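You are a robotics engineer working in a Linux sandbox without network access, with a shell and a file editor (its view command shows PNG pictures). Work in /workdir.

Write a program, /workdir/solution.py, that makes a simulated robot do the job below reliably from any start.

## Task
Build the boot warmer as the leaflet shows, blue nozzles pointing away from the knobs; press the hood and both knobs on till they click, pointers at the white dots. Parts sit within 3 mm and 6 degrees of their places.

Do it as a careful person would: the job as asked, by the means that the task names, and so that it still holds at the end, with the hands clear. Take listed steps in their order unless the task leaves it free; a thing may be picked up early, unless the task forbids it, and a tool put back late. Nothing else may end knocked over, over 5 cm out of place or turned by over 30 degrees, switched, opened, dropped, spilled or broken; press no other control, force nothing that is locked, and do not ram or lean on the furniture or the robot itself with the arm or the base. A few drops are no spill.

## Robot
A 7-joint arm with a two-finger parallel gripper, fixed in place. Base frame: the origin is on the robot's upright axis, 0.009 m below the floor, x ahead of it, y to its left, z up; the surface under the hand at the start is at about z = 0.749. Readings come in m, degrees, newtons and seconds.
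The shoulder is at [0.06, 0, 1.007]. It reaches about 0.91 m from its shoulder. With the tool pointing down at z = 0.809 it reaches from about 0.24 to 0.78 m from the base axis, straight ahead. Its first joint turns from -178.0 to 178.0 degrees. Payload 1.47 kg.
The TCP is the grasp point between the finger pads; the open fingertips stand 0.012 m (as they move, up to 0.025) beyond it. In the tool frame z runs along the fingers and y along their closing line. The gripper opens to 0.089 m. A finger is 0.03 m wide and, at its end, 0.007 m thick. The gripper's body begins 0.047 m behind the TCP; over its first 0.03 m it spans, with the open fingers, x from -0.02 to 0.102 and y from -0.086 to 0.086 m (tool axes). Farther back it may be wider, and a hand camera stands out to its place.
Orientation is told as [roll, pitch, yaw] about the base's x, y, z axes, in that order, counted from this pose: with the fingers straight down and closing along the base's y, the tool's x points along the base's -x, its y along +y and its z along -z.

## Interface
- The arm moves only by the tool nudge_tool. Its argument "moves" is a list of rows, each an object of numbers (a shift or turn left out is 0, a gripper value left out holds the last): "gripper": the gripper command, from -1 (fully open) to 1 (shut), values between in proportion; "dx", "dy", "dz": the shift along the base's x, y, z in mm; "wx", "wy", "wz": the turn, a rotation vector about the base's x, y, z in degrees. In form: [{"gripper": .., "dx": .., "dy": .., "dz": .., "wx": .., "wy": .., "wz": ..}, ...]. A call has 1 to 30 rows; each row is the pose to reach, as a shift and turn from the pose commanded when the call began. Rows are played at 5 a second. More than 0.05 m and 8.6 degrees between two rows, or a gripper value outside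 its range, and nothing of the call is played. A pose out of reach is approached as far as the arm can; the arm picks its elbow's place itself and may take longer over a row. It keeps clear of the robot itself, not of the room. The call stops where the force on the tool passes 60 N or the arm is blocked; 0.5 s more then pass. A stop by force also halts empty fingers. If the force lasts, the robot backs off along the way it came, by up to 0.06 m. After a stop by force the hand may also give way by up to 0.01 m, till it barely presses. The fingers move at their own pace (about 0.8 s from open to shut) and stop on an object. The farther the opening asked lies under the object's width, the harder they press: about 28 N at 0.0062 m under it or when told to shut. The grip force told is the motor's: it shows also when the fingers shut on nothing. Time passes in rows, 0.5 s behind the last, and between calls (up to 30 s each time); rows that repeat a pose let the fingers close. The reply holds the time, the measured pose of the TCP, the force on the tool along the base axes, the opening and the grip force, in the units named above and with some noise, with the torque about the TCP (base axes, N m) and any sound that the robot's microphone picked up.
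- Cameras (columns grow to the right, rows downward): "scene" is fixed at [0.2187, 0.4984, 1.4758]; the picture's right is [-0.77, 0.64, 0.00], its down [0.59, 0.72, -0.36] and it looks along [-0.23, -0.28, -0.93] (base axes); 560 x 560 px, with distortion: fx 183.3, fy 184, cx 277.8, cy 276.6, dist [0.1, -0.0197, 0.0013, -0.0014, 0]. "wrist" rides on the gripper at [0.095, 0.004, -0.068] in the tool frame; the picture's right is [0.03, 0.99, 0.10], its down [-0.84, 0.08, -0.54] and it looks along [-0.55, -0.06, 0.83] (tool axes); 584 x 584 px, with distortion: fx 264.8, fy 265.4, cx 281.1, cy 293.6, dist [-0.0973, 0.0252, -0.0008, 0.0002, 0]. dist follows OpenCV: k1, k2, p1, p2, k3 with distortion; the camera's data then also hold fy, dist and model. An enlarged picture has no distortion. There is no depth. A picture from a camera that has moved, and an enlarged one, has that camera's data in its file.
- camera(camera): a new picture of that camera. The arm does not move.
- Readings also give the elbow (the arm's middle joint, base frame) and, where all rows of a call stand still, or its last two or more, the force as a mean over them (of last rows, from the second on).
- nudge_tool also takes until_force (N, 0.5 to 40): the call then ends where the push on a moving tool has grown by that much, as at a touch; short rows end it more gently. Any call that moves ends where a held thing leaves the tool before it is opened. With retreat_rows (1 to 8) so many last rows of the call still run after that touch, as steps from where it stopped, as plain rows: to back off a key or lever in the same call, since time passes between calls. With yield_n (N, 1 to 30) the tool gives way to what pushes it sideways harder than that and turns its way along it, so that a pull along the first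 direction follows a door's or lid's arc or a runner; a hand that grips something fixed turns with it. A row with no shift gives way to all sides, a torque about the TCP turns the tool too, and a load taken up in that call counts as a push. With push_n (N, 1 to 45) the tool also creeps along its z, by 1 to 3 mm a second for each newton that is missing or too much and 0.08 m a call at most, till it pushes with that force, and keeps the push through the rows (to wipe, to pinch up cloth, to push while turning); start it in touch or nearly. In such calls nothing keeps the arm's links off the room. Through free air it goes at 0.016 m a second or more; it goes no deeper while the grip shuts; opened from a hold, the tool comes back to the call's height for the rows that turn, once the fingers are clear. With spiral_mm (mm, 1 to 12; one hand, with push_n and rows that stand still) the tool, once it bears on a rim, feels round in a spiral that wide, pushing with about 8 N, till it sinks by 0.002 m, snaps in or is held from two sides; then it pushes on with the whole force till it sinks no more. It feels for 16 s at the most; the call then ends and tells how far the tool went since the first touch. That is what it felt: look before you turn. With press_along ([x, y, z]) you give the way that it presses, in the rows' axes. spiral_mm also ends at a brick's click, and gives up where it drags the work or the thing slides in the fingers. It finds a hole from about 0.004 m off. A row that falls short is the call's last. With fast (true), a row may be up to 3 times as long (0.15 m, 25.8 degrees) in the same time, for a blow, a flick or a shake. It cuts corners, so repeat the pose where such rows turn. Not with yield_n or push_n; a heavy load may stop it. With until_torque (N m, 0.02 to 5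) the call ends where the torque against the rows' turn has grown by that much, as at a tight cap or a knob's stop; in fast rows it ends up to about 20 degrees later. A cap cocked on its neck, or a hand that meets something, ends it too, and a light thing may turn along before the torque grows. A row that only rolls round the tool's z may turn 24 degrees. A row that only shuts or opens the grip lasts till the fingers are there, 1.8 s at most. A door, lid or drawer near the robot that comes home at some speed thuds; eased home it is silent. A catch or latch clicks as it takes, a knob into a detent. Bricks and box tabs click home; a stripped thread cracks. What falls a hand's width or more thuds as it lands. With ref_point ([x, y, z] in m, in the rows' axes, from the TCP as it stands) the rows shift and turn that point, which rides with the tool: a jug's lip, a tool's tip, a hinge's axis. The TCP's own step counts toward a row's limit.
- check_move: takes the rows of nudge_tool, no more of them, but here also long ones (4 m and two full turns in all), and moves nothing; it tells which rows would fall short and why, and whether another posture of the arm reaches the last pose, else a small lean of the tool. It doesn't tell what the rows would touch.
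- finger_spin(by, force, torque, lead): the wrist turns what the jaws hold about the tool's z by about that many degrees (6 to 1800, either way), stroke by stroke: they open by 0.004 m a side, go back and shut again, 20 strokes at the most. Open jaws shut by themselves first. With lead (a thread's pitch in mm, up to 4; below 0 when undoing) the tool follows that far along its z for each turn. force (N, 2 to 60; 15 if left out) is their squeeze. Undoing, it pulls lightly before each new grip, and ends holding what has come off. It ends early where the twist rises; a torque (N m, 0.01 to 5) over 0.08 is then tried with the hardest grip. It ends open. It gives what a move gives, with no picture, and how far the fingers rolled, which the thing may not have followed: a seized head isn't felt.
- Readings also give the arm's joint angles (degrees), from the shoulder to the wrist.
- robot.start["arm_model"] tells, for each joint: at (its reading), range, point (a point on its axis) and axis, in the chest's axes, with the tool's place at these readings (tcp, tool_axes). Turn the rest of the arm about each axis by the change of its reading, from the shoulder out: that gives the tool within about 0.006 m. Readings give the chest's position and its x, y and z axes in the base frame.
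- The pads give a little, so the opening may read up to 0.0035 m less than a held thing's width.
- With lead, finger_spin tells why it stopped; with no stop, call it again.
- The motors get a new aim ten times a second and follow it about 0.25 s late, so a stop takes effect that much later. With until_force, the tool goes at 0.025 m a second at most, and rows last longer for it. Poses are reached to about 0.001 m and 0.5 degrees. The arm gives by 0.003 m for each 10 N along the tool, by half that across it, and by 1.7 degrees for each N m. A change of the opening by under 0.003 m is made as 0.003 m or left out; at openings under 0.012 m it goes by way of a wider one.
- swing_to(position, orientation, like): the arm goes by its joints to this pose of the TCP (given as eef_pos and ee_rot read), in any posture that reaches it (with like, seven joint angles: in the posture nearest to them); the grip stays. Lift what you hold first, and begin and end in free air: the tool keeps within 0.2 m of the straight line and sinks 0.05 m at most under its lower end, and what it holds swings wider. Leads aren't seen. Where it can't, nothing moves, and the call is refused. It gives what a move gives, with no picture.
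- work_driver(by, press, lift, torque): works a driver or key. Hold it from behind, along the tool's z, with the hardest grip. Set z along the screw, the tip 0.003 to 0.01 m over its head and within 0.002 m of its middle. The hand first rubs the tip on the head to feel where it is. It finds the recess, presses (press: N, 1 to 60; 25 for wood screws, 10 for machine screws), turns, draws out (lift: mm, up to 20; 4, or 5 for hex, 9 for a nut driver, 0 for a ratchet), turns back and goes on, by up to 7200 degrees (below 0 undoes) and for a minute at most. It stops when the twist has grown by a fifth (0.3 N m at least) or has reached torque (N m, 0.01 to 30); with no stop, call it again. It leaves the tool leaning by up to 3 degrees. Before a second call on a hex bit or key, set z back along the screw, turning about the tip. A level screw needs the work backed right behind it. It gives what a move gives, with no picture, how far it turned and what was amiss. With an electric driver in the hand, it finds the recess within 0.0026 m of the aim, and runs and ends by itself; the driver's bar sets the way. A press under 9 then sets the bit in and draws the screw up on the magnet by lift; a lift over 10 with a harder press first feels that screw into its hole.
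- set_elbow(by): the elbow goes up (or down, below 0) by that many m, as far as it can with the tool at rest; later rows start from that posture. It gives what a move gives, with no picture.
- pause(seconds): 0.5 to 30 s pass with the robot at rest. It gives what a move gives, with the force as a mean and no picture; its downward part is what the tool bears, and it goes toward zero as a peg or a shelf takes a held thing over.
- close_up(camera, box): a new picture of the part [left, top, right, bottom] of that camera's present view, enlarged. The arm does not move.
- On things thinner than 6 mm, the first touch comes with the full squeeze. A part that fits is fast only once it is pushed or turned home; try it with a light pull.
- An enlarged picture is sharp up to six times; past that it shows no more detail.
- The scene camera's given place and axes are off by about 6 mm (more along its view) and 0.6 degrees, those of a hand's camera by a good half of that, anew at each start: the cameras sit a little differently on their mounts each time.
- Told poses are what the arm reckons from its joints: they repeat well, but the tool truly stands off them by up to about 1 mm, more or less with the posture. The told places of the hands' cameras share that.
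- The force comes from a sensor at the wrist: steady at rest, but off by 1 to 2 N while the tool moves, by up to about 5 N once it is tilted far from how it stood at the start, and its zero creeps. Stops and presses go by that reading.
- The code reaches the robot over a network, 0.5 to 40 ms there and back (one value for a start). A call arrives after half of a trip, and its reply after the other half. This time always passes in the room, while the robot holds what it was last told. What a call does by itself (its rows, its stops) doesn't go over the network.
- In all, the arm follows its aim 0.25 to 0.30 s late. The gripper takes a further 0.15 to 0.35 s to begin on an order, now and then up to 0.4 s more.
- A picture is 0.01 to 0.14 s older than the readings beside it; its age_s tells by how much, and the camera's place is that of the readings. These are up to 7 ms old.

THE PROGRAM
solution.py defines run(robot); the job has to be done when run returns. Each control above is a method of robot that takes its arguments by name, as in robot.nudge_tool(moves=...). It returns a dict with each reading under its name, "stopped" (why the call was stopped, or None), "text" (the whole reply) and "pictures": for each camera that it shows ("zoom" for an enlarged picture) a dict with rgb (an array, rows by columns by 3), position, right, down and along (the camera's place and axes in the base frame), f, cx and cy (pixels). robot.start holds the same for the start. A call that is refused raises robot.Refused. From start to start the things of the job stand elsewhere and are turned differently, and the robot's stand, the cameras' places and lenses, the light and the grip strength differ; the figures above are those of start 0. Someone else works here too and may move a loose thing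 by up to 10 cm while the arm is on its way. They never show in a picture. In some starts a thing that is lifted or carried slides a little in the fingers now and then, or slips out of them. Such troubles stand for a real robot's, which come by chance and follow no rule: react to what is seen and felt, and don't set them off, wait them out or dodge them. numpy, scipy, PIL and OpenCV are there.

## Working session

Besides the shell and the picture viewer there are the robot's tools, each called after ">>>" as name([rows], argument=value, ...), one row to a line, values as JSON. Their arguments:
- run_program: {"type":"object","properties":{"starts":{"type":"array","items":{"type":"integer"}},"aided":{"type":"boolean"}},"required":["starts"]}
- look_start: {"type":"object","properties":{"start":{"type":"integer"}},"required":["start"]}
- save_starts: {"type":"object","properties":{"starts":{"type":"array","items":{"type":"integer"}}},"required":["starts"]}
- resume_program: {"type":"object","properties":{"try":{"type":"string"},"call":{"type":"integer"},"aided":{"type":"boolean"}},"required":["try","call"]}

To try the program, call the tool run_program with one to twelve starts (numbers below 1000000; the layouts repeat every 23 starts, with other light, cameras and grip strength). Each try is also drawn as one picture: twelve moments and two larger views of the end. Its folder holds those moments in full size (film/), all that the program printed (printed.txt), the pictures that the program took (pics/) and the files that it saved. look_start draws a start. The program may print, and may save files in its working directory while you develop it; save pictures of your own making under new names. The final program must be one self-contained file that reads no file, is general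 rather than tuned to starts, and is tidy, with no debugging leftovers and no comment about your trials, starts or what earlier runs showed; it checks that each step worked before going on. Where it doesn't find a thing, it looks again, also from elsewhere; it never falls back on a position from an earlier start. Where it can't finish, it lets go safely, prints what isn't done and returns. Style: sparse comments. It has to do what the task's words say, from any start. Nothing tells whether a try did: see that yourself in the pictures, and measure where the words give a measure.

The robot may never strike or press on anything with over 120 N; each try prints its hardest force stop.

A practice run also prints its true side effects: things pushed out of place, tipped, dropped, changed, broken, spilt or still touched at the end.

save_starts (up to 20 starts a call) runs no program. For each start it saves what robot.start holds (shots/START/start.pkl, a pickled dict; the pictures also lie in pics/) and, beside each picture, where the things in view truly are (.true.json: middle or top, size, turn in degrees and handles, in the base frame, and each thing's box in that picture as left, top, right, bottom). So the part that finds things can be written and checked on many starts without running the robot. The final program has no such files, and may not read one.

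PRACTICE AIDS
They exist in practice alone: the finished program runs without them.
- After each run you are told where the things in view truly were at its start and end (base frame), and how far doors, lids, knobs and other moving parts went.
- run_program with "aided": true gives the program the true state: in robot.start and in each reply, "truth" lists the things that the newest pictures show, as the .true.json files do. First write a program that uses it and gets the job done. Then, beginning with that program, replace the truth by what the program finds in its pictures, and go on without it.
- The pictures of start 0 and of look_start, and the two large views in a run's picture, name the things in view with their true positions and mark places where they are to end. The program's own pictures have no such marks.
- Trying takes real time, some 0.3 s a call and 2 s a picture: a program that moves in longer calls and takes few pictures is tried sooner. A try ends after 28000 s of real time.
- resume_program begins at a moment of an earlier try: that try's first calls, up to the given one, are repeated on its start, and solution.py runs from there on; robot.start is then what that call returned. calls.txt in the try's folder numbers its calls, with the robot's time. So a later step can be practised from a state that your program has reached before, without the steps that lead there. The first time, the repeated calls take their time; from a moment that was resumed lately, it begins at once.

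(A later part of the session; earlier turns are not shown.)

```bash
cd /workdir && cat src/e_plan.py
```

```text
# ---------------------------------------------------------------- planning

TABLE_GUESS = 0.745
OVER_PARTS = 0.12       # nothing loose stands this high
OVER_ALL = 0.30
AMPLE = 0.025           # room enough for a quick move
SCANT = 0.008
LIFT = 0.03             # how far a part is raised before it is carried
HOVER = 0.028           # from a held part's foot to its seat while both are measured
STAND_OFF = 0.06        # from a grip to where the hand looks at the part
TILTS = (*range(-165, -60, 15), *range(-60, 61, 10), *range(75, 181, 15))
STEEP = 0.45            # the fingers should point down by at least this much
NO_GRIP_YET = 9.0       # the cost of a push after which the part still can't be gripped
NO_LOAD = np.zeros((0, 3))
SPINS = np.array([upright((0, 0, 0), angle) for angle in range(0, 360, 15)])


class Bench:
    """What is known of the table and of the things on it."""

    def __init__(self, kin):
        self.kin = kin
        self.base = None
        self.scale = 1.0
        self.leaflet = None
        self.level = TABLE_GUESS
        self.footings = []      # where things have stood; the table spans at least these
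        self.loose = []
        self.filled = []

    def on_base(self, local):
        return apply(sized(self.base, self.scale), local)

    def seat_pose(self, seat):
        return frame(self.on_base(seat[1]), self.base[:3, :3])

    def seated(self, seat):
        return Part(seat[0], self.seat_pose(seat), self.scale)

    def parts(self):
        return self.loose + [self.seated(seat) for seat in self.filled]

    def has_room_for(self, part):
        """False for a supposed part that coincides with another one or with a socket of the base."""
        x, y, z = apply(np.linalg.inv(sized(self.base, self.scale)), part.middle)
        sunk = any(np.hypot(x - bx, y - by) < radius - 3 and z < top for bx, by, radius, top in BOSSES)
        return not sunk and not any(part.overlaps(other) for other in self.loose)

    def litter(self):
        """The parts that have to be cleared away before the building goes on."""
        inverse = np.linalg.inv(sized(self.base, self.scale))
        return [part for part in self.loose if part.trapped or (abs(apply(inverse, part.skin)[:, :2]) < (135, 72)).all(1).any()]

    def column_tops(self):
        """The uppermost filled seat over each spigot."""
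        return list({seat[1][0]: seat for seat in SEATS if seat in self.filled and seat[1][1] > 0}.values())

    def places(self, step, near, far, sweep):
        """A grid on the table, within these distances from the shoulder and this angle from the base."""
        places = disc(far, step) + np.r_[self.kin.shoulder[:2], self.level]
        radius, bearing = self.kin.polar(places)
        return places[(radius > near) & (abs(wrap(bearing - self.kin.polar(self.base[:3, 3])[1])) < sweep)]

    def obstacles(self, but=None):
        points = [0.09 * spokes(24) + self.kin.point_at(0, 0, self.level + z) for z in np.arange(0, 0.36, 0.03)]
        points += [0.04 * spokes(12) + MAST + z * UP for z in self.level + np.arange(0, 0.8, 0.03)]
        if self.base is not None:
            points.append(self.on_base(BASE_SKIN))
        if self.leaflet is not None:
            points.append(apply(self.leaflet, LEAFLET_SKIN))
        return np.vstack(points + [part.skin for part in self.parts() if part is not but])

    def clearance(self, poses, joints, boxes, but=None, load=NO_LOAD):
        """The room, up to 3 cm, that hand, forearm and load (points in the tool's frame) have at each pose."""
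        points = self.obstacles(but).astype(np.float32)
        tall = points[points[:, 2] > self.level + 0.06][::5]
        boxes = (boxes + np.array([[-3 * MM], [3 * MM]]) * (np.arange(len(boxes)) > 1)[:, None, None]).astype(np.float32)
        low, high = boxes.min((0, 1)) - 0.03, boxes.max((0, 1)) + 0.03
        room = lowest(poses, boxes, load) - self.level
        tree = KDTree(points) if len(load) else None
        for i, (pose, links) in enumerate(zip(poses.astype(np.float32), self.kin.forward(joints)[1])):
            local = (points - pose[:3, 3]) @ pose[:3, :3]
            local[:, 1] = abs(local[:, 1])
            local = local[local[:, 2] < high[2]]
            hand = box_distance(boxes, local[((local > low) & (local < high)).all(1)])
            limb = np.vstack([spaced(links[3], links[5], 0.06), apply(pose, [(0, 0, -0.22), (0, 0, -0.3)])])
            room[i] = min(room[i], hand.min(initial=0.03), cdist(limb, tall).min() - 0.07)
            if tree:
                room[i] = min(room[i], tree.query(apply(pose, load), distance_upper_bound=0.04)[0].min() - 4 * MM)
        return room

    def rate(self, poses, boxes, but=None):
        """What it costs to work at each pose; inf where it can't be done."""
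        flatness = np.maximum(poses[:, 2, 2] + STEEP, 0)
        costs = np.where((flatness < 0.15) & (lowest(poses, boxes, NO_LOAD) > self.level), 15 * flatness, np.inf)
        for stage, share in ((poses, 0.6), (backed_off(poses), 0.2), (frame(STAND_OFF * UP) @ poses, 0.2)):
            some = np.flatnonzero(np.isfinite(costs))
            joints, strain = self.kin.solve(stage[some])
            costs[some] += share * strain
            some, joints = some[np.isfinite(strain)], joints[np.isfinite(strain)]
            if len(some):
                room = self.clearance(stage[some], joints, boxes, but)
                costs[some] += np.where(room > 1.5 * MM, share * 7 * MM / np.maximum(room, MM), np.inf)
        return costs

    def shade(self, poses, part):
        """How much other things hide the part from the hand's camera at each pose, from 0 to 1."""
        eyes = poses[:, :3] @ np.r_[EYE, 1]
        sight = part.middle + np.linspace(0.15, 1, 20)[:, None, None] * (eyes - part.middle)
        return (1 - KDTree(self.obstacles(part)).query(sight, distance_upper_bound=0.02)[0].min(0) / 0.016).clip(0, 1)

    def route(self, start, joints, goal, boxes, load):
        """A clear way: the poses that lead up, the joint angles of the sweep, and the poses that lead down."""
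        with contextlib.suppress(NoWay):
            return self.lowest_route(start, joints, goal, boxes, load)
        lead, tail = (self.way_out(end, boxes, load) for end in (start, goal))
        up, sweep, down = self.lowest_route(lead[-1], joints, tail[-1], boxes, load)
        return lead[1:] + up, sweep, down + tail[:0:-1]

    def way_out(self, start, boxes, load):
        """Poses that wind from start, by small random steps, to where the hand can rise over everything."""
        chance, paths = np.random.default_rng(0), [(0, [start])]
        for _ in range(120):
            paths.sort(key=lambda option: option[0])
            _, path = paths.pop() if paths else (0, [start])
            if self.ascent(path[-1], OVER_ALL, (0, 0.48), 0.006, boxes, load):
                return path
            steps = chance.normal(0, (12, 12, 12, 5, 5, 8), (40, 6))
            poses = np.array([path[-1] @ offset(step * share) for step in steps for share in (0.35, 0.7, 1)])
            joints, strain = self.kin.solve(poses)
            room = (self.clearance(poses, joints, boxes, load=load) * np.isfinite(strain)).reshape(-1, 3).min(1)
            ends = poses[2::3]
            merit = ends[:, 2, 3] - 0.5 * self.kin.polar(ends[:, :3, 3])[0] + 2 * room - 0.02 * strain[2::3] - 0.006 * len(path)
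            paths += [(merit[i], [*path, ends[i]]) for i in np.argsort(-merit)[:4] if room[i] > 0.003]
        raise NoWay('there is no clear way')

    def lowest_route(self, start, joints, goal, boxes, load):
        spans = {(0, 1): 0, (0, 0.6): 0.12, (0.46, 0.6): 0.14, (0, 0.48): 0.16, (0, 0.38): 0.19}
        options = sorted(itertools.product(np.arange(OVER_PARTS, 0.46, 0.035), spans), key=lambda option: option[0] + spans[option[1]])
        margins = (0.012, 0.003) if len(load) else (AMPLE, 0.012, 0.003)
        for margin, (height, span) in itertools.product(margins, options):
            rising = self.ascent(start, height, span, margin, boxes, load)
            falling = rising and self.ascent(goal, height, span, margin, boxes, load)
            if falling:
                (up, first), (down, last) = rising, falling
                first[6] = joints[6] + wrap(first[6] - joints[6])
                sweep = spaced(first, last, 2)
                poses = self.kin.forward(sweep)[0]
                high = lowest(poses, boxes, load).min() > self.level + OVER_PARTS - 0.015
                if high and self.clearance(poses, sweep, boxes, load=load).min() > margin:
                    return up, sweep, down[::-1]
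        raise NoWay('there is no clear way')

    def swing_room(self, first, last, boxes):
        """The room that a swing by the joints has; none where it dips or bulges so far that the robot picks another way."""
        sweep = spaced(first, last, 2)
        poses = self.kin.forward(sweep)[0]
        track = poses[:, :3, 3] - poses[0, :3, 3]
        dip = min(track[-1, 2], 0) - track[:, 2].min()
        bulge = np.linalg.norm(np.cross(track, unit(track[-1])), axis=1).max()
        room = self.clearance(poses, sweep, boxes)
        leaving_mast = np.logical_and.accumulate((room <= SCANT) & (lowest(poses, boxes, NO_LOAD) > self.level + OVER_ALL))
        return room[~leaving_mast].min(initial=room[-1]) if dip < 0.035 and bulge < 0.16 else 0

    def lowered(self, path, ends, boxes, load):
        """The path brought as far down as ample room allows, so that a load has not far to fall; ends lie before and behind it."""
        heights = lowest(path, boxes, load)
        floor = np.full(len(path), self.level + LIFT)
        for i, end in zip((0, -1), ends):
            floor[i] = heights[i] - (path[i] - end)[2, 3] * (np.linalg.norm((path[i] - end)[:2, 3]) < 0.003)
        need, free = heights.copy(), np.flatnonzero(heights > floor)
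        while len(free):
            lower = np.maximum(need[free] - 0.015, floor[free])
            poses = np.array([shifted(path[i], (z - heights[i]) * UP) for i, z in zip(free, lower)])
            joints, strain = self.kin.solve(poses)
            clear = np.isfinite(strain) & (self.clearance(poses, joints, boxes, load=load) > 0.02)
            need[free[clear]] = lower[clear]
            free = free[clear & (lower > floor[free])]
        need = np.minimum(np.maximum.accumulate(need), np.maximum.accumulate(need[::-1])[::-1])
        need = (need - 0.8 * cdist(path[:, :2, 3], path[:, :2, 3])).max(1)
        return [shifted(pose, min(by, 0) * UP) for pose, by in zip(path, need - heights)]

    def ascent(self, end, height, span, margin, boxes, load):
        """Poses that lift the hand above this height and into this span of radii, and the last joint angles; or None."""
        radius, bearing = self.kin.polar(end[:3, 3])
        rise = max(self.level + height - lowest(end[None], boxes, load)[0], 0)
        tops = [frame(self.kin.point_at(np.clip(radius, *span) + step, bearing, end[2, 3] + rise), end[:3, :3])
                for step in (0, -0.02, 0.03, -0.05, 0.07, -0.09, -0.14, -0.2)]
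        if distance(tops[0], end) < MM:
            return [end], self.kin.solve(end)[0][0]
        corners = [corner for corner, _ in self.kin.reachable([shifted(end, rise * share * UP) for share in (1, 0.7, 0.4)])]
        for top, joints in self.kin.reachable(tops)[:1]:
            for corner in corners + [end]:
                points = np.r_[spaced(end[:3, 3], corner[:3, 3], 0.012), spaced(corner[:3, 3], top[:3, 3], 0.012)]
                poses = np.array([frame(point, end[:3, :3]) for point in points])
                room = self.clearance(poses, np.tile(joints, (len(poses), 1)), boxes, load=load)
                if room.min() > min(room[0] - 2 * MM, margin):
                    return [corner] * bool(min(distance(corner, end), distance(corner, top)) > 0.005) + [top], joints
        return None

    def from_edge(self, points):
        """How far, at least, the points lie within the table's edge."""
        sides = ConvexHull(np.array(self.footings)[:, :2]).equations
        return -(points[..., :2] @ sides[:, :2].T + sides[:, 2]).max(-1)

    def inland(self, start, goal, boxes, load):
        """Where a load is best raised: on a clear, level line from start, far from the table's edge and near its goal."""
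        shifts = spokes(20)[:, None] * np.arange(0.02, 0.27, 0.02)[:, None]
        poses = np.array([shifted(start, by) for by in np.vstack(shifts)])
        joints, strain = self.kin.solve(poses)
        clear = (strain < 1) & (self.clearance(poses, joints, boxes, load=load) > 0.016)
        poses = np.r_[start[None], poses[np.logical_and.accumulate(clear.reshape(len(shifts), -1), 1).ravel()]]
        ends = poses[:, :3, 3]
        way = cdist(ends[:, :2], [start[:2, 3], goal[:2, 3]]) @ (0.15, 0.1)
        return poses[np.argmax(np.minimum(self.from_edge(ends), 0.18) - way)]

    def room_at(self, spots, but):
        """How much bare table there is round each spot."""
        return cdist(spots[:, :2], self.obstacles(but)[::4, :2]).min(1) * (self.from_edge(spots) > -0.02)

    def behind_pipes(self, points):
        """Which of the points lie close behind the row of spigots, as seen from the robot."""
        spigots = self.on_base([(x, 42, 0) for x in SPIGOTS])[:, :2]
        return cdist(points[:, :2], spigots + 0.09 * unit(spigots - self.kin.shoulder[:2])).min(1) < 0.065

    def free_spots(self, part):
        """Bare places within easy reach, roomiest first."""
        spots = self.places(0.015, 0.36, 0.7, 70)
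        room = self.room_at(spots, part) * ~self.behind_pipes(spots)
        spots, room = spots[room > 0.05], room[room > 0.05]
        radius, bearing = self.kin.polar(spots)
        merit = (np.minimum(room, 0.13) - 0.05 * np.linalg.norm(spots - part.middle, axis=1) - 0.3 * abs(radius - 0.55)
                 - 0.002 * np.maximum(0, bearing - BESIDE_MAST + 33) + 0.4 * np.minimum(self.from_edge(spots), 0.08))
        return [spots[i] for i in peaks(spots, merit, 0.1, 4)]


def lowest(poses, boxes, load):
    return (np.r_[box_corners(boxes).reshape(-1, 3), load] @ poses[:, 2, :3].T + poses[:, 2, 3]).min(0)


def width_of(part):
    return 2 * part.kind.radius * part.scale * MM


def working_boxes(part):
    return hand_boxes(width_of(part) + FINGER_PLAY, width_of(part))


def backed_off(poses):
    return poses @ frame((0, 0, -STAND_OFF))


def holds_on(part, band, floor):
    """Yields (cost, hold, spin): the tool stands at band.pose @ SPINS[spin] @ hold in the part's frame.

    The fingers stay clear of what the part rests on, and above floor in the part's own frame.
    """
    size = part.scale * MM
    tip = fingertip(width_of(part))
    corners = box_corners(working_boxes(part)[:2]).reshape(-1, 3)
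    spun = band.pose(size) @ SPINS
    skins = [apply(np.linalg.inv(pose), part.kind.skin[::2] * size) for pose in spun]
    ground = part.skin[:, 2].min()
    for tilt in TILTS:
        axes = tool_axes(0, tilt)
        places = grid(np.arange(-30, 31, 2), [0], np.arange(-30, band.length + 36)) * MM
        local = (np.arange(0, band.length * size, MM)[:, None] * UP - places[:, None]) @ axes
        bite = tip - local[..., 2]
        touching = (abs(local[..., 0]) < PAD_HALF_WIDTH - 3 * MM) & (bite > MM) & (bite < PAD_LENGTH)
        places, local, bite, touching = (a[touching.sum(1) >= 5] for a in (places, local, bite, touching))
        aside = (local[..., 0] * touching).sum(1) / touching.sum(1)
        cost = (band.cost + (9 / touching.sum(1)) ** 2 + 2 * (aside / PAD_HALF_WIDTH) ** 2
                + (5 * MM / (bite * touching).max(1)) ** 2 + min(abs(tilt) / 45, 1.5) ** 2 * (1 + 2 * part.kind.clicks))
        x, _, z = (places @ axes).T
        for spin in np.flatnonzero((part.pose @ spun)[:, 2, :3] @ axes[:, 2] < -STEEP):
            pose, skin = spun[spin], skins[spin] @ axes
            room = np.minimum(*(places @ up[:3] + (corners @ axes.T @ up[:3]).min() + up[3] - under
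                                for up, under in ((pose[2], floor), ((part.pose @ pose)[2], ground))))
            bulge = skin[abs(skin[:, 1]) > band.radius * size + 0.2 * MM]
            pinched = ((abs(bulge[:, 0] - x[:, None]) < PAD_HALF_WIDTH + 2 * MM) & (bulge[:, 2] - z[:, None] < tip + 2 * MM)).any(1)
            fits = np.flatnonzero((room > 2.5 * MM) & (z - skin[:, 2].min() < PALM - 3 * MM) & ~pinched)
            for i in {fits[np.argmin(cost[fits] + 2 * MM / room[fits] - shy * room[fits])] for shy in (4, 120) if len(fits)}:
                yield cost[i], frame(places[i], axes), spin


def grips_on(part, floor):
    """Each grip's cost, the tool's pose in the part's frame, and that pose without its spin."""
    return [(cost, band.pose(part.scale * MM) @ SPINS[spin] @ hold, hold)
            for band in part.kind.bands for cost, hold, spin in holds_on(part, band, floor)]


class Way:
    """Poses to which a part may be brought, best first; floor is how far down the part the fingers may reach."""

    def __init__(self, goals, floor, keyed, final=False):
        self.goals, self.floor, self.keyed, self.final = goals, floor, keyed, final


def ways(bench, part, seat):
    """Yields the way to the seat, if there is one, then those to places where the part can be gripped anew."""
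    def laid(spot, yaw, tip, lift):
        axes = rotation(z=bench.kin.polar(spot)[1] + yaw) @ rotation(y=tip)
        return shifted(resting(kind, axes, part.scale), spot + lift)

    kind, goal = part.kind, bench.seat_pose(seat) if seat else bench.base
    lifts, standing = np.outer((0, 5, 10), MM * UP), []
    if seat:
        goals = [shifted(goal, lift) for lift in lifts] if kind.sunk < 0 else [goal]
        standing.append(Way(goals, kind.sunk * part.scale * MM, kind.keyed, final=True))
        yield standing[0]
    spots, bent = bench.free_spots(part), kind is BOOT
    if not spots:
        return
    turns = np.array(sorted(range(-180, 180, 30), key=abs))
    yaws = turns + heading(goal[:3, 0]) - bench.kin.polar(goal[:3, 3])[1] if bent else [0]
    attitudes = [(yaw, tip) for tip in (15, 30) for yaw in turns] if kind in KNOBS else [(yaw, 0) for yaw in yaws]
    standing += [Way([laid(spot, yaw, 0, 0) for spot in spots for yaw in yaws], 0, bent),
                 Way([laid(spot, *attitude, lift) for lift in lifts for attitude in attitudes for spot in spots], -10 * MM, bent)]
    yield from standing[-2:]
    for tip in ([-92 * np.sign(part.pose[2, 0])] if bent else [90, 180]):
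        places = [(spot, turn, tip) for spot in spots for turn in (turns if tip < 180 else [0])]
        grips, onward = next_grips(bench, part, laid(*places[0], 0), standing if tip < 180 else [])
        costs = np.array([(bench.rate(laid(*place, 0) @ grips, working_boxes(part), part) + onward).min() for place in places])
        yield Way([laid(*places[i], lift) for i in np.argsort(costs) if costs[i] < np.inf for lift in lifts], -1, bent)


def next_grips(bench, part, pose, standing):
    """Some leaning grips on the part as it would lie at this pose, and what it costs to stand it up with each."""
    def onward(grip):
        return next((cost for way in standing for cost in plan_end(bench, part, grip, way)[:1] if cost < np.inf), NO_GRIP_YET)

    grips = np.array([grip for _, grip, _ in grips_on(Part(part.kind, pose, part.scale), -10 * MM if standing else -1)])
    grips = grips[(pose @ grips)[:, 2, 2] > -0.9]
    grips = grips[np.argsort(abs((pose @ grips)[:, 2, 1]), kind='stable')[:24]]
    return grips, np.array([onward(grip) for grip in grips])


def best_way(bench, part, seat, plan, awkward):
    """The most direct way whose plan costs less than awkward, or else the cheapest; with that plan."""
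    least, best = np.inf, (None, None)
    for way in ways(bench, part, seat):
        cost, found = plan(way)
        if cost < least - 1:
            least, best = cost, (way, found)
        if least < (awkward if way.final and not part.restaged else np.inf):
            break
    return best


def plan_grip(bench, part, way):
    """The cost and the grip for the way's first goal that the part can be brought to; (inf, None) if none."""
    boxes = working_boxes(part)
    options = grips_on(part, way.floor)
    if not options:
        return np.inf, None
    costs, grips, holds = map(np.array, zip(*options))
    costs = costs + bench.rate(part.pose @ grips, boxes, part) + 4 * bench.shade(backed_off(part.pose @ grips), part)
    costs, grips, holds = (a[np.isfinite(costs)] for a in (costs, grips, holds))
    if not len(costs):
        return np.inf, None
    if way.keyed:
        puts, which = grips[:, None], np.arange(len(grips))
    else:
        holds, which = np.unique(holds, axis=0, return_inverse=True)
        puts = SPINS @ holds[:, None]
    for goal in way.goals:
        total = costs + bench.rate(goal @ puts.reshape(-1, 4, 4), boxes, part).reshape(len(puts), -1).min(1)[which.ravel()]
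        if np.isfinite(total).any():
            return total.min(), grips[total.argmin()]
    return np.inf, None


def plan_end(bench, part, grip, way):
    """The cost and the part's pose for the way's first goal that this grip allows; (inf, None) if none."""
    spins = SPINS[:1] if way.keyed else SPINS
    for first in range(0, len(way.goals), 48 // len(spins)):
        ends = np.array(way.goals[first:first + 48 // len(spins)])[:, None] @ spins
        rates = bench.rate(ends.reshape(-1, 4, 4) @ grip, working_boxes(part), part).reshape(len(ends), -1)
        for poses, costs in zip(ends, rates):
            if np.isfinite(costs).any():
                return costs.min(), poses[costs.argmin()]
    return np.inf, None


def plan_shove(bench, part):
    """The cost, start and stroke of the best push with shut fingers towards a place where the part can be gripped."""
    grips = np.array([grip for _, grip, _ in grips_on(part, -1)]).reshape(-1, 4, 4)
    grips = grips[::len(grips) // 40 + 1]
    others = bench.obstacles(part)
    others = others[(others[:, 2] < part.skin[:, 2].max()) & (others[:, 2] > part.skin[:, 2].min() + 3 * MM)]
    options = []
    for way in spokes(24) @ bench.base[:3, :3].T:
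        starts, costs = pushing_poses(bench, part, way)
        for step in range(1, 21):
            by = way * step * 0.01
            moved = Part(part.kind, shifted(part.pose, by), part.scale)
            if moved.holds(others).any() or not len(starts):
                break
            if step % 2 == 0:
                costs = np.maximum(costs, bench.rate(frame(by) @ starts, hand_boxes(0), part))
                starts, costs = starts[np.isfinite(costs)], costs[np.isfinite(costs)]
            if step % 4 == 0 and len(starts) and bench.from_edge(moved.middle) > 0:
                after = bench.rate(moved.pose @ grips, working_boxes(part), part).min(initial=NO_GRIP_YET)
                room = min(cdist(moved.skin[::9], others).min(), 0.04)
                options.append((after + 0.3 * costs.min() + 0.08 * step + 30 * (0.04 - room), starts[costs.argmin()], by))
    return min(options, key=lambda option: option[0], default=(np.inf, None, None))


def pushing_poses(bench, part, way):
    """The best few poses in which the shut fingers stand just behind the part, and their costs."""
    boxes, skin, poses = hand_boxes(0), part.skin[::5], []
    centre = skin.mean(0)
    outward = rotation(z=bench.kin.polar(centre)[1])
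    leans = [outward @ rotation(x=x, y=y) @ outward.T for x, y in ((0, 0), (0, -25), (0, -50), (0, 20), (25, 0), (-25, 0))]
    for z, turn, lean in itertools.product((skin[:, 2].min() + 0.005, centre[2]), range(0, 360, 45), leans):
        pose = frame(centre, lean @ tool_axes(heading(way) + turn)) @ frame(-fingertip(0) * UP)
        pose = shifted(pose, (z - lowest(pose[None], boxes, NO_LOAD)[0]) * UP)
        for _ in range(20):
            local = apply(np.linalg.inv(pose), skin)
            gap = box_distance(boxes, np.c_[local[:, 0], abs(local[:, 1]), local[:, 2]]).min()
            if gap > 4 * MM and (centre - apply(pose, fingertip(0) * UP)) @ way > 0.015:
                poses.append(pose)
                break
            pose = shifted(pose, -way * 0.004)
    poses = np.reshape([shifted(pose, aside * np.cross(UP, way)) for aside in (0, 0.008, -0.008) for pose in poses], (-1, 4, 4))
    costs = bench.rate(poses, boxes) + 3 * (1 + poses[:, 2, 2]) + 50 * (lowest(poses, boxes, NO_LOAD) - skin[:, 2].min())
    costs[len(costs) // 3:] += 1
    best = [i for i in np.argsort(costs)[:10] if costs[i] < np.inf]
    return poses[best], costs[best]
```

```bash
cd /workdir && sed -n 1,330p src/f_job.py
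```

```text
# ---------------------------------------------------------------- the job

AWKWARD = 5.5           # from this cost on, a part is rather set down and gripped anew
HARDEST_PRESS = 50.0
SURE = 0.6              # from this match on, a part's place in the fingers is trusted
ASKEW = 4.5             # from this tilt on, a part counts as jammed on its seat


class Job:
    def __init__(self, robot):
        self.robot = robot
        self.arm = Arm(robot)
        self.kin = self.arm.kin
        self.camera = HandCamera(robot, self.arm)
        self.bench = Bench(self.kin)
        self.calibrated = False
        self.held = None
        self.grip = None        # the tool's pose in the held part's frame
        self.misses = 0         # vain approaches to the seat with this grip
        self.doubted = set()    # seats whose part once showed poorly in the fingers
        self.pressed = set()    # seats whose parts were heard or felt to go home

    # ---- getting about

    def load(self):
        if not self.arm.holding:
            return NO_LOAD
        return apply(sized(np.linalg.inv(self.grip), self.held.scale), self.held.kind.skin[::3])

    def travel(self, goal):
        arm, boxes, load = self.arm, hand_boxes(self.arm.opening), self.load()
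        now, then = lowest(np.array([arm.tool, goal]), boxes, load) - self.bench.level
        if arm.holding and now < 2 * LIFT < then:
            arm.move(self.bench.inland(arm.tool, goal, boxes, load), 0.02)
        if np.linalg.norm((arm.tool - goal)[:2, 3]) > 0.012 or np.linalg.norm(turn_between(arm.tool, goal)) > 6:
            (*up, top), sweep, (over, *down) = self.bench.route(arm.tool, arm.joints, goal, boxes, load)
            path = np.array([top, *self.kin.forward(sweep[3:-1:3])[0], over])
            if arm.holding:
                path = self.bench.lowered(path, (arm.tool, goal), boxes, load)
            for pose in (*up, path[0]):
                arm.move(pose)
            self.cross(path[1:], sweep[-1])
            for pose in down:
                arm.move(pose)
        arm.move(goal, **{'until_force': 8} if arm.holding or then < OVER_PARTS else {})
        arm.rest()

    def cross(self, path, joints):
        """Takes the hand along the path; where there is room, an empty hand swings into the posture with these joint angles."""
        def may_swing(posture, margin):
            return not arm.holding and self.bench.swing_room(arm.joints, posture, hand_boxes(arm.opening)) > margin

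        arm = self.arm
        if may_swing(joints, AMPLE):
            arm.swing(joints)
        elif arm.follow(path, 0.03) or "robot's body" in str(arm.stopped):
            for posture in (joints, self.kin.solve(arm.tool)[0][0]):
                if abs(arm.joints - posture).max() > 8 and may_swing(posture, SCANT):
                    arm.swing(posture)
                    break
        if arm.stopped or distance(arm.tool, path[-1]) > 0.02:
            raise Trouble('the arm was held up on its way')

    def views_from(self, poses, points=None):
        """Yields a view from each of the poses that can be reached."""
        for pose, joints in self.kin.reachable(list(poses)):
            if self.bench.clearance(pose[None], joints[None], hand_boxes(self.arm.opening), load=self.load())[0] > 0.025:
                with contextlib.suppress(NoWay):
                    self.travel(pose)
                    yield self.camera.look(points)

    def lookout(self, radius, bearing):
        height, bearing = self.bench.level + 0.37 + 0.08 * self.arm.holding, min(bearing, BESIDE_MAST - 2)
        return frame(self.kin.point_at(radius, bearing, height), tool_axes(bearing + 180, -28))

    # ---- finding things

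    def search_base(self):
        scene = View(self.robot.camera(camera='scene')['pictures']['scene'])
        sweep = self.views_from(self.lookout(0.44, bearing) for bearing in (60, 20, -20, -60, -100, 0, 40, 100))
        for view in itertools.chain([scene], sweep):
            found = spot_base(view, self.bench.level)
            if found:
                self.bench.base, self.bench.scale = found
                return
        raise Trouble('the base is not in sight')

    def survey(self, variation):
        """Looks over the whole table and renews what is known of it."""
        bench = self.bench
        if not self.calibrated:
            self.search_base()
        bearing = self.kin.polar(bench.base[:3, 3])[1] + 9 * variation
        side = np.sign(wrap(self.kin.polar(self.arm.tool[:3, 3])[1] - bearing)) or 1
        ring = ((0.4, 50), (0.34, 17), (0.34, -17), (0.4, -50), (0.54, -35), (0.5, 0), (0.54, 35))
        stations = ([self.lookout(r + 0.04 * (variation + out), bearing + side * b) for out in range(3)] for r, b in ring)
        views = [view for poses in stations for view in itertools.islice(self.views_from(poses), 1)]
        if len(views) < 2:
            self.arm.follow([shifted(self.arm.tool, 0.04 * (UP + unit(self.kin.shoulder - self.arm.tool[:3, 3])))], 0.005, until_force=6)
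            raise Trouble('there is no way to a place from which to look')
        self.locate_base(views)
        for some in (views[-3:], views[:-3]):
            leaflet = spot_leaflet(some, bench.places(0.012, 0.4, 1.1, 70))
            if leaflet is not None:
                bench.leaflet = leaflet
                break
        if not self.calibrated:
            views += self.calibrate(views)
        self.review(views)
        self.locate_parts(views)

    def locate_base(self, views):
        bench = self.bench
        shape = assembly(bench.filled, casing=True)
        nearest = sorted(views, key=lambda view: distance(view.pose, bench.base))[:3]
        scales = [bench.scale] if self.calibrated else np.arange(0.91, 1.13, 0.03)
        for radius, turns in ((0.03, (-3, 0, 3)), (0.14, range(-44, 45, 4))):
            shifts, options = disc(radius, 0.005), []
            for turn, scale in itertools.product(turns, scales):
                pose = bench.base @ upright((0, 0, 0), turn)
                scores = sum(scan(view, BASE, sized(pose, scale), shifts, 0.005) for view in nearest)
                options.append((scores.max(), shifted(pose, shifts[scores.argmax()]), scale))
            _, pose, scale = max(options, key=lambda option: option[0])
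            if self.adopt_base(views, shape, pose, scale, 8):
                return
        raise Trouble('the base is not where it was')

    def adopt_base(self, views, shape, pose, scale, reach):
        """Refines the base's pose and, until they are known, its size and the camera's mounting error."""
        def models(x):
            model = sized(slide(pose, x), scale * (1 + x[4] / 100))
            return [view.pose @ np.linalg.inv(offset(x[5:])) @ view.inverse @ model for view in views]

        doubt = 1e-3 if self.calibrated else 1
        x = align(shape, views, models, np.r_[10, 10, 12 * doubt, 3, np.array([4, 4, 4, 8, 0.5, 0.5, 0.5]) * doubt], reach)
        fit, seen = np.transpose([support(view, shape, model, MM) for view, model in zip(views, models(x))])
        if fit @ seen < 0.4 * seen.sum():
            return False
        bench = self.bench
        bench.base, bench.scale = slide(pose, x), scale * (1 + x[4] / 100)
        bench.level = bench.base[2, 3]
        self.camera.error = self.camera.error @ offset(x[5:])
        for view in views:
            view.correct(self.camera.error)
        return True

    def calibrate(self, views):
        """Views the base from near and from several sides, which shows how the camera sits on the hand."""
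        bench = self.bench
        middle = bench.on_base((0, 0, DECK))
        inward = self.kin.polar(middle)[1] + 180
        stations = ((100, 5, 0.24), (50, -45, 0.23), (0, 5, 0.22), (0, -50, 0.24), (-50, -45, 0.23), (-100, 5, 0.24))
        near = list(self.views_from(self.camera.aimed_at(middle, inward + turn, *rest) for turn, *rest in stations))
        if len(near) < 2 or not all(self.adopt_base(views + near, shape, bench.base, bench.scale, reach)
                                    for shape, reach in ((BASE, 8), (assembly(), 2))):
            raise Trouble('the base does not show clearly')
        around = bench.on_base(np.r_[spokes(40) * (220, 150, 0), spokes(40) * (300, 170, 0)])
        tones = np.vstack([view.at(view.tone, view.project(around))[view.sees(around)] for view in views])
        self.camera.warmth = np.median(tones[:, 0] - tones[:, 2])
        for view in views + near:
            view.warmth = self.camera.warmth
        self.calibrated = True
        return near

    def review(self, views):
        """Opens each seat again whose part is no longer as it should be."""
        bench, sound = self.bench, set()
        for seat in bench.filled[::-1]:
            column = seat[1][:2]
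            if column in sound or self.in_place(seat, views) or self.in_place(seat, self.close_views(bench.seated(seat))):
                sound.add(column)
            else:
                bench.filled.remove(seat)

    def in_place(self, seat, views):
        bench = self.bench
        part = bench.seated(seat)
        self.mask_before(views, part, [bench.seated(other) for other in bench.filled if other[1][:2] != seat[1][:2]])
        part.fit_turned(views, (1, 1, 1, 0.3, 0.3, 6), 2 * MM)
        return part.match(views, MM) > 0.45 and abs(part.error(bench.seat_pose(seat))[2]) < 4.5

    def locate_parts(self, views):
        bench = self.bench
        wanted = [seat[0] for seat in SEATS if seat not in bench.filled]
        if self.arm.holding:
            wanted.remove(self.held.kind)
        built = [bench.seated(seat).skin for seat in bench.filled]
        places = bench.places(0.004, 0.18, 1.0, 80)
        table = self.table_top(views, places)
        self.mask(views, built + [bench.on_base(BASE_SKIN)])
        candidates = [found for kind in dict.fromkeys(wanted)
                      for found in sightings(views, kind, bench.scale, places, [np.eye(3)], wanted.count(kind) + 4)]
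        bench.loose, missing = choose(candidates, wanted, 0.6)
        for part in bench.loose:
            if part.kind in KNOBS:
                part.pose = part.pointer(views)[1]
        bench.footings += [part.middle for part in bench.loose] + list(bench.on_base(grid((-150, 150), (-85, 85), [0])))
        deck = bench.on_base(grid(np.arange(-150, 151, 4), np.arange(-84, 85, 4), [DECK]))
        for kind in missing:
            self.mask(views, built + [part.skin for part in bench.loose])
            seats = bench.on_base([seat[1] + rise * UP for seat in SEATS if seat[0] is kind and seat not in bench.filled
                                   for rise in range(0, kind.entry + 3, 3)])
            beside = table[KDTree(bench.obstacles()).query(table, distance_upper_bound=0.1)[0] < 0.6 * kind.height * MM]
            searches = ((np.r_[table, deck, seats], lying(kind)),
                        (np.vstack(seats[:, None] + disc(0.018, 0.003)), [rotation(y=tip) for tip in (7, 14, 22)]),
                        (deck + 0.016 * UP, lying(kind)),
                        (np.r_[beside, deck][::2], leaning(kind)))
            for found in itertools.chain([candidates], (sightings(views, kind, bench.scale, *search, 8) for search in searches)):
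                if self.confirm(kind, found):
                    break

    def mask(self, views, bodies):
        for view in views:
            view.correct(self.camera.error)
            for points in bodies:
                view.cover(points)

    def mask_before(self, views, part, others):
        for view in views:
            far = np.linalg.norm(part.middle - view.eye)
            self.mask([view], [other.skin for other in others if np.linalg.norm(other.middle - view.eye) < far])

    def table_top(self, views, places):
        """Those of the places that have wood near them; spots with bare wood all round are noted as footings."""
        bench = self.bench
        spots = bench.places(0.01, 0.18, 1.0, 80)
        grey, seen = np.sum([view.shows('grey', spots) for view in views], 0)
        wood = (grey < 0.5 * seen)[KDTree(spots).query(spots, 140)[1]].mean(1)
        bench.footings += list(spots[(wood > 0.97) & (np.linalg.norm(spots - bench.base[:3, 3], axis=1) < 0.45)][::5])
        known = np.vstack([spots[wood > 0.4], bench.base[:3, 3], *bench.footings])
        return places[KDTree(known).query(places)[0] < 0.2]

    def close_views(self, part):
        inward = self.kin.polar(part.middle)[1] + 180
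        stations = [(turn, lean, far) for far in (0.25, 0.36) for turn, lean in ((70, 0), (0, -10), (-70, 0), (0, -60), (40, -45), (-40, -45))]
        poses = (self.camera.aimed_at(part.middle, inward + turn, *rest) for turn, *rest in stations)
        return list(itertools.islice(self.views_from(poses, part.skin), 3))

    def confirm(self, kind, candidates):
        """Takes a closer look at the likeliest candidates for a part that is missing."""
        bench = self.bench
        fresh = [(match, part) for match, part in candidates if bench.has_room_for(part)]
        for part in choose(fresh, [kind] * 2, 0.4)[0]:
            views = self.close_views(part)
            if views:
                self.mask_before(views, part, bench.parts())
                part.fit(views, FREE, 3 * MM)
                part.orient(views, FREE)
                if part.match(views, 0.5 * MM) > 0.5 and bench.has_room_for(part):
                    bench.loose.append(part)
                    return True
        return False

    # ---- picking

    def seat_for(self, part):
        """The farthest seat of the present step that can take this part now, or None."""
        tidy = all(other is part for other in self.bench.litter())
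        seats = [seat for seat in self.open_seats() if tidy and seat[0] is part.kind]
        return max(seats, key=lambda seat: self.kin.polar(self.bench.on_base(seat[1]))[0], default=None)

    def grip_for(self, part):
        """A grip that takes the part to its seat, or else to a place where it can be gripped anew."""
        return best_way(self.bench, part, self.seat_for(part), lambda way: plan_grip(self.bench, part, way), AWKWARD)[1]

    def first_with_grip(self, parts):
        return next(((part, grip) for part, grip in zip(parts, map(self.grip_for, parts)) if grip is not None), None)

    def due_parts(self):
        """The parts to be dealt with now, those first that are hardest to get at."""
        def urgency(part):
            return part.tilt // 20 * (-1 if part.restaged else 1) + 20 * part.pose[2, 3] + self.kin.polar(part.middle)[0]

        parts = self.bench.litter() or [part for part in self.bench.loose if self.seat_for(part)]
        return sorted(parts, key=urgency, reverse=True)

    def hemmed_parts(self):
        """The nozzles that are better moved now, before the pipes bar the way to them."""
        nozzles = [part for part in self.bench.loose if part.kind in (GLOVE, BOOT) and self.open_seats() == FIRST_PIPES]
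        return [part for part in nozzles if self.bench.behind_pipes(part.middle[None])[0]]

    def next_part(self):
        """A part to take and its grip: one that is due, or else one that is in the way of such a part."""
        found = self.first_with_grip(self.hemmed_parts() + self.due_parts())
        for part in self.due_parts():
            if found:
                break
            cost, start, by = plan_shove(self.bench, part)
            if cost > NO_GRIP_YET:
                part.trapped = True
                found = self.neighbour_of(part)
            if start is not None and not found:
                self.shove(part, start, by)
                raise Trouble(f'the {part.kind.name} had to be pushed into the open')
        if not found:
            raise Trouble(f'found no {self.open_seats()[0][0].name} that can be taken')
        return found

    def neighbour_of(self, part):
        """The nearest part that can be moved out of this one's way, even off its seat, and its grip; or None."""
        def apart(other):
            return np.linalg.norm((other.middle - part.middle)[:2])

        bench = self.bench
        seats = {bench.seated(seat): seat for seat in bench.column_tops()}
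        near = [other for other in bench.loose + list(seats) if 0 < apart(other) < 0.17 and not other.restaged]
        for other in sorted(near, key=apart):
            before = bench.loose, bench.filled
            if other in seats:
                bench.loose, bench.filled = bench.loose + [other], [seat for seat in bench.filled if seat != seats[other]]
            found = self.first_with_grip([other])
            if found:
                return found
            bench.loose, bench.filled = before
        return None

    def shove(self, part, start, by):
        arm = self.arm
        arm.set_opening(0)
        self.travel(shifted(start, STAND_OFF * UP))
        if arm.follow([start], 0.005, until_force=6):
            arm.follow([shifted(start, by)], 0.005, until_force=8)
            part.pose = shifted(part.pose, (arm.tool - start)[:3, 3])
            arm.shift(-0.004 * unit(by))
        arm.move(shifted(arm.tool, STAND_OFF * UP), 0.012)

    def inspect(self, part):
        views = [self.camera.look(part.skin)]
        self.mask_before(views, part, [other for other in self.bench.loose if other is not part])
        part.slide_onto(views, [part.pose], disc(0.008, 0.001))
```

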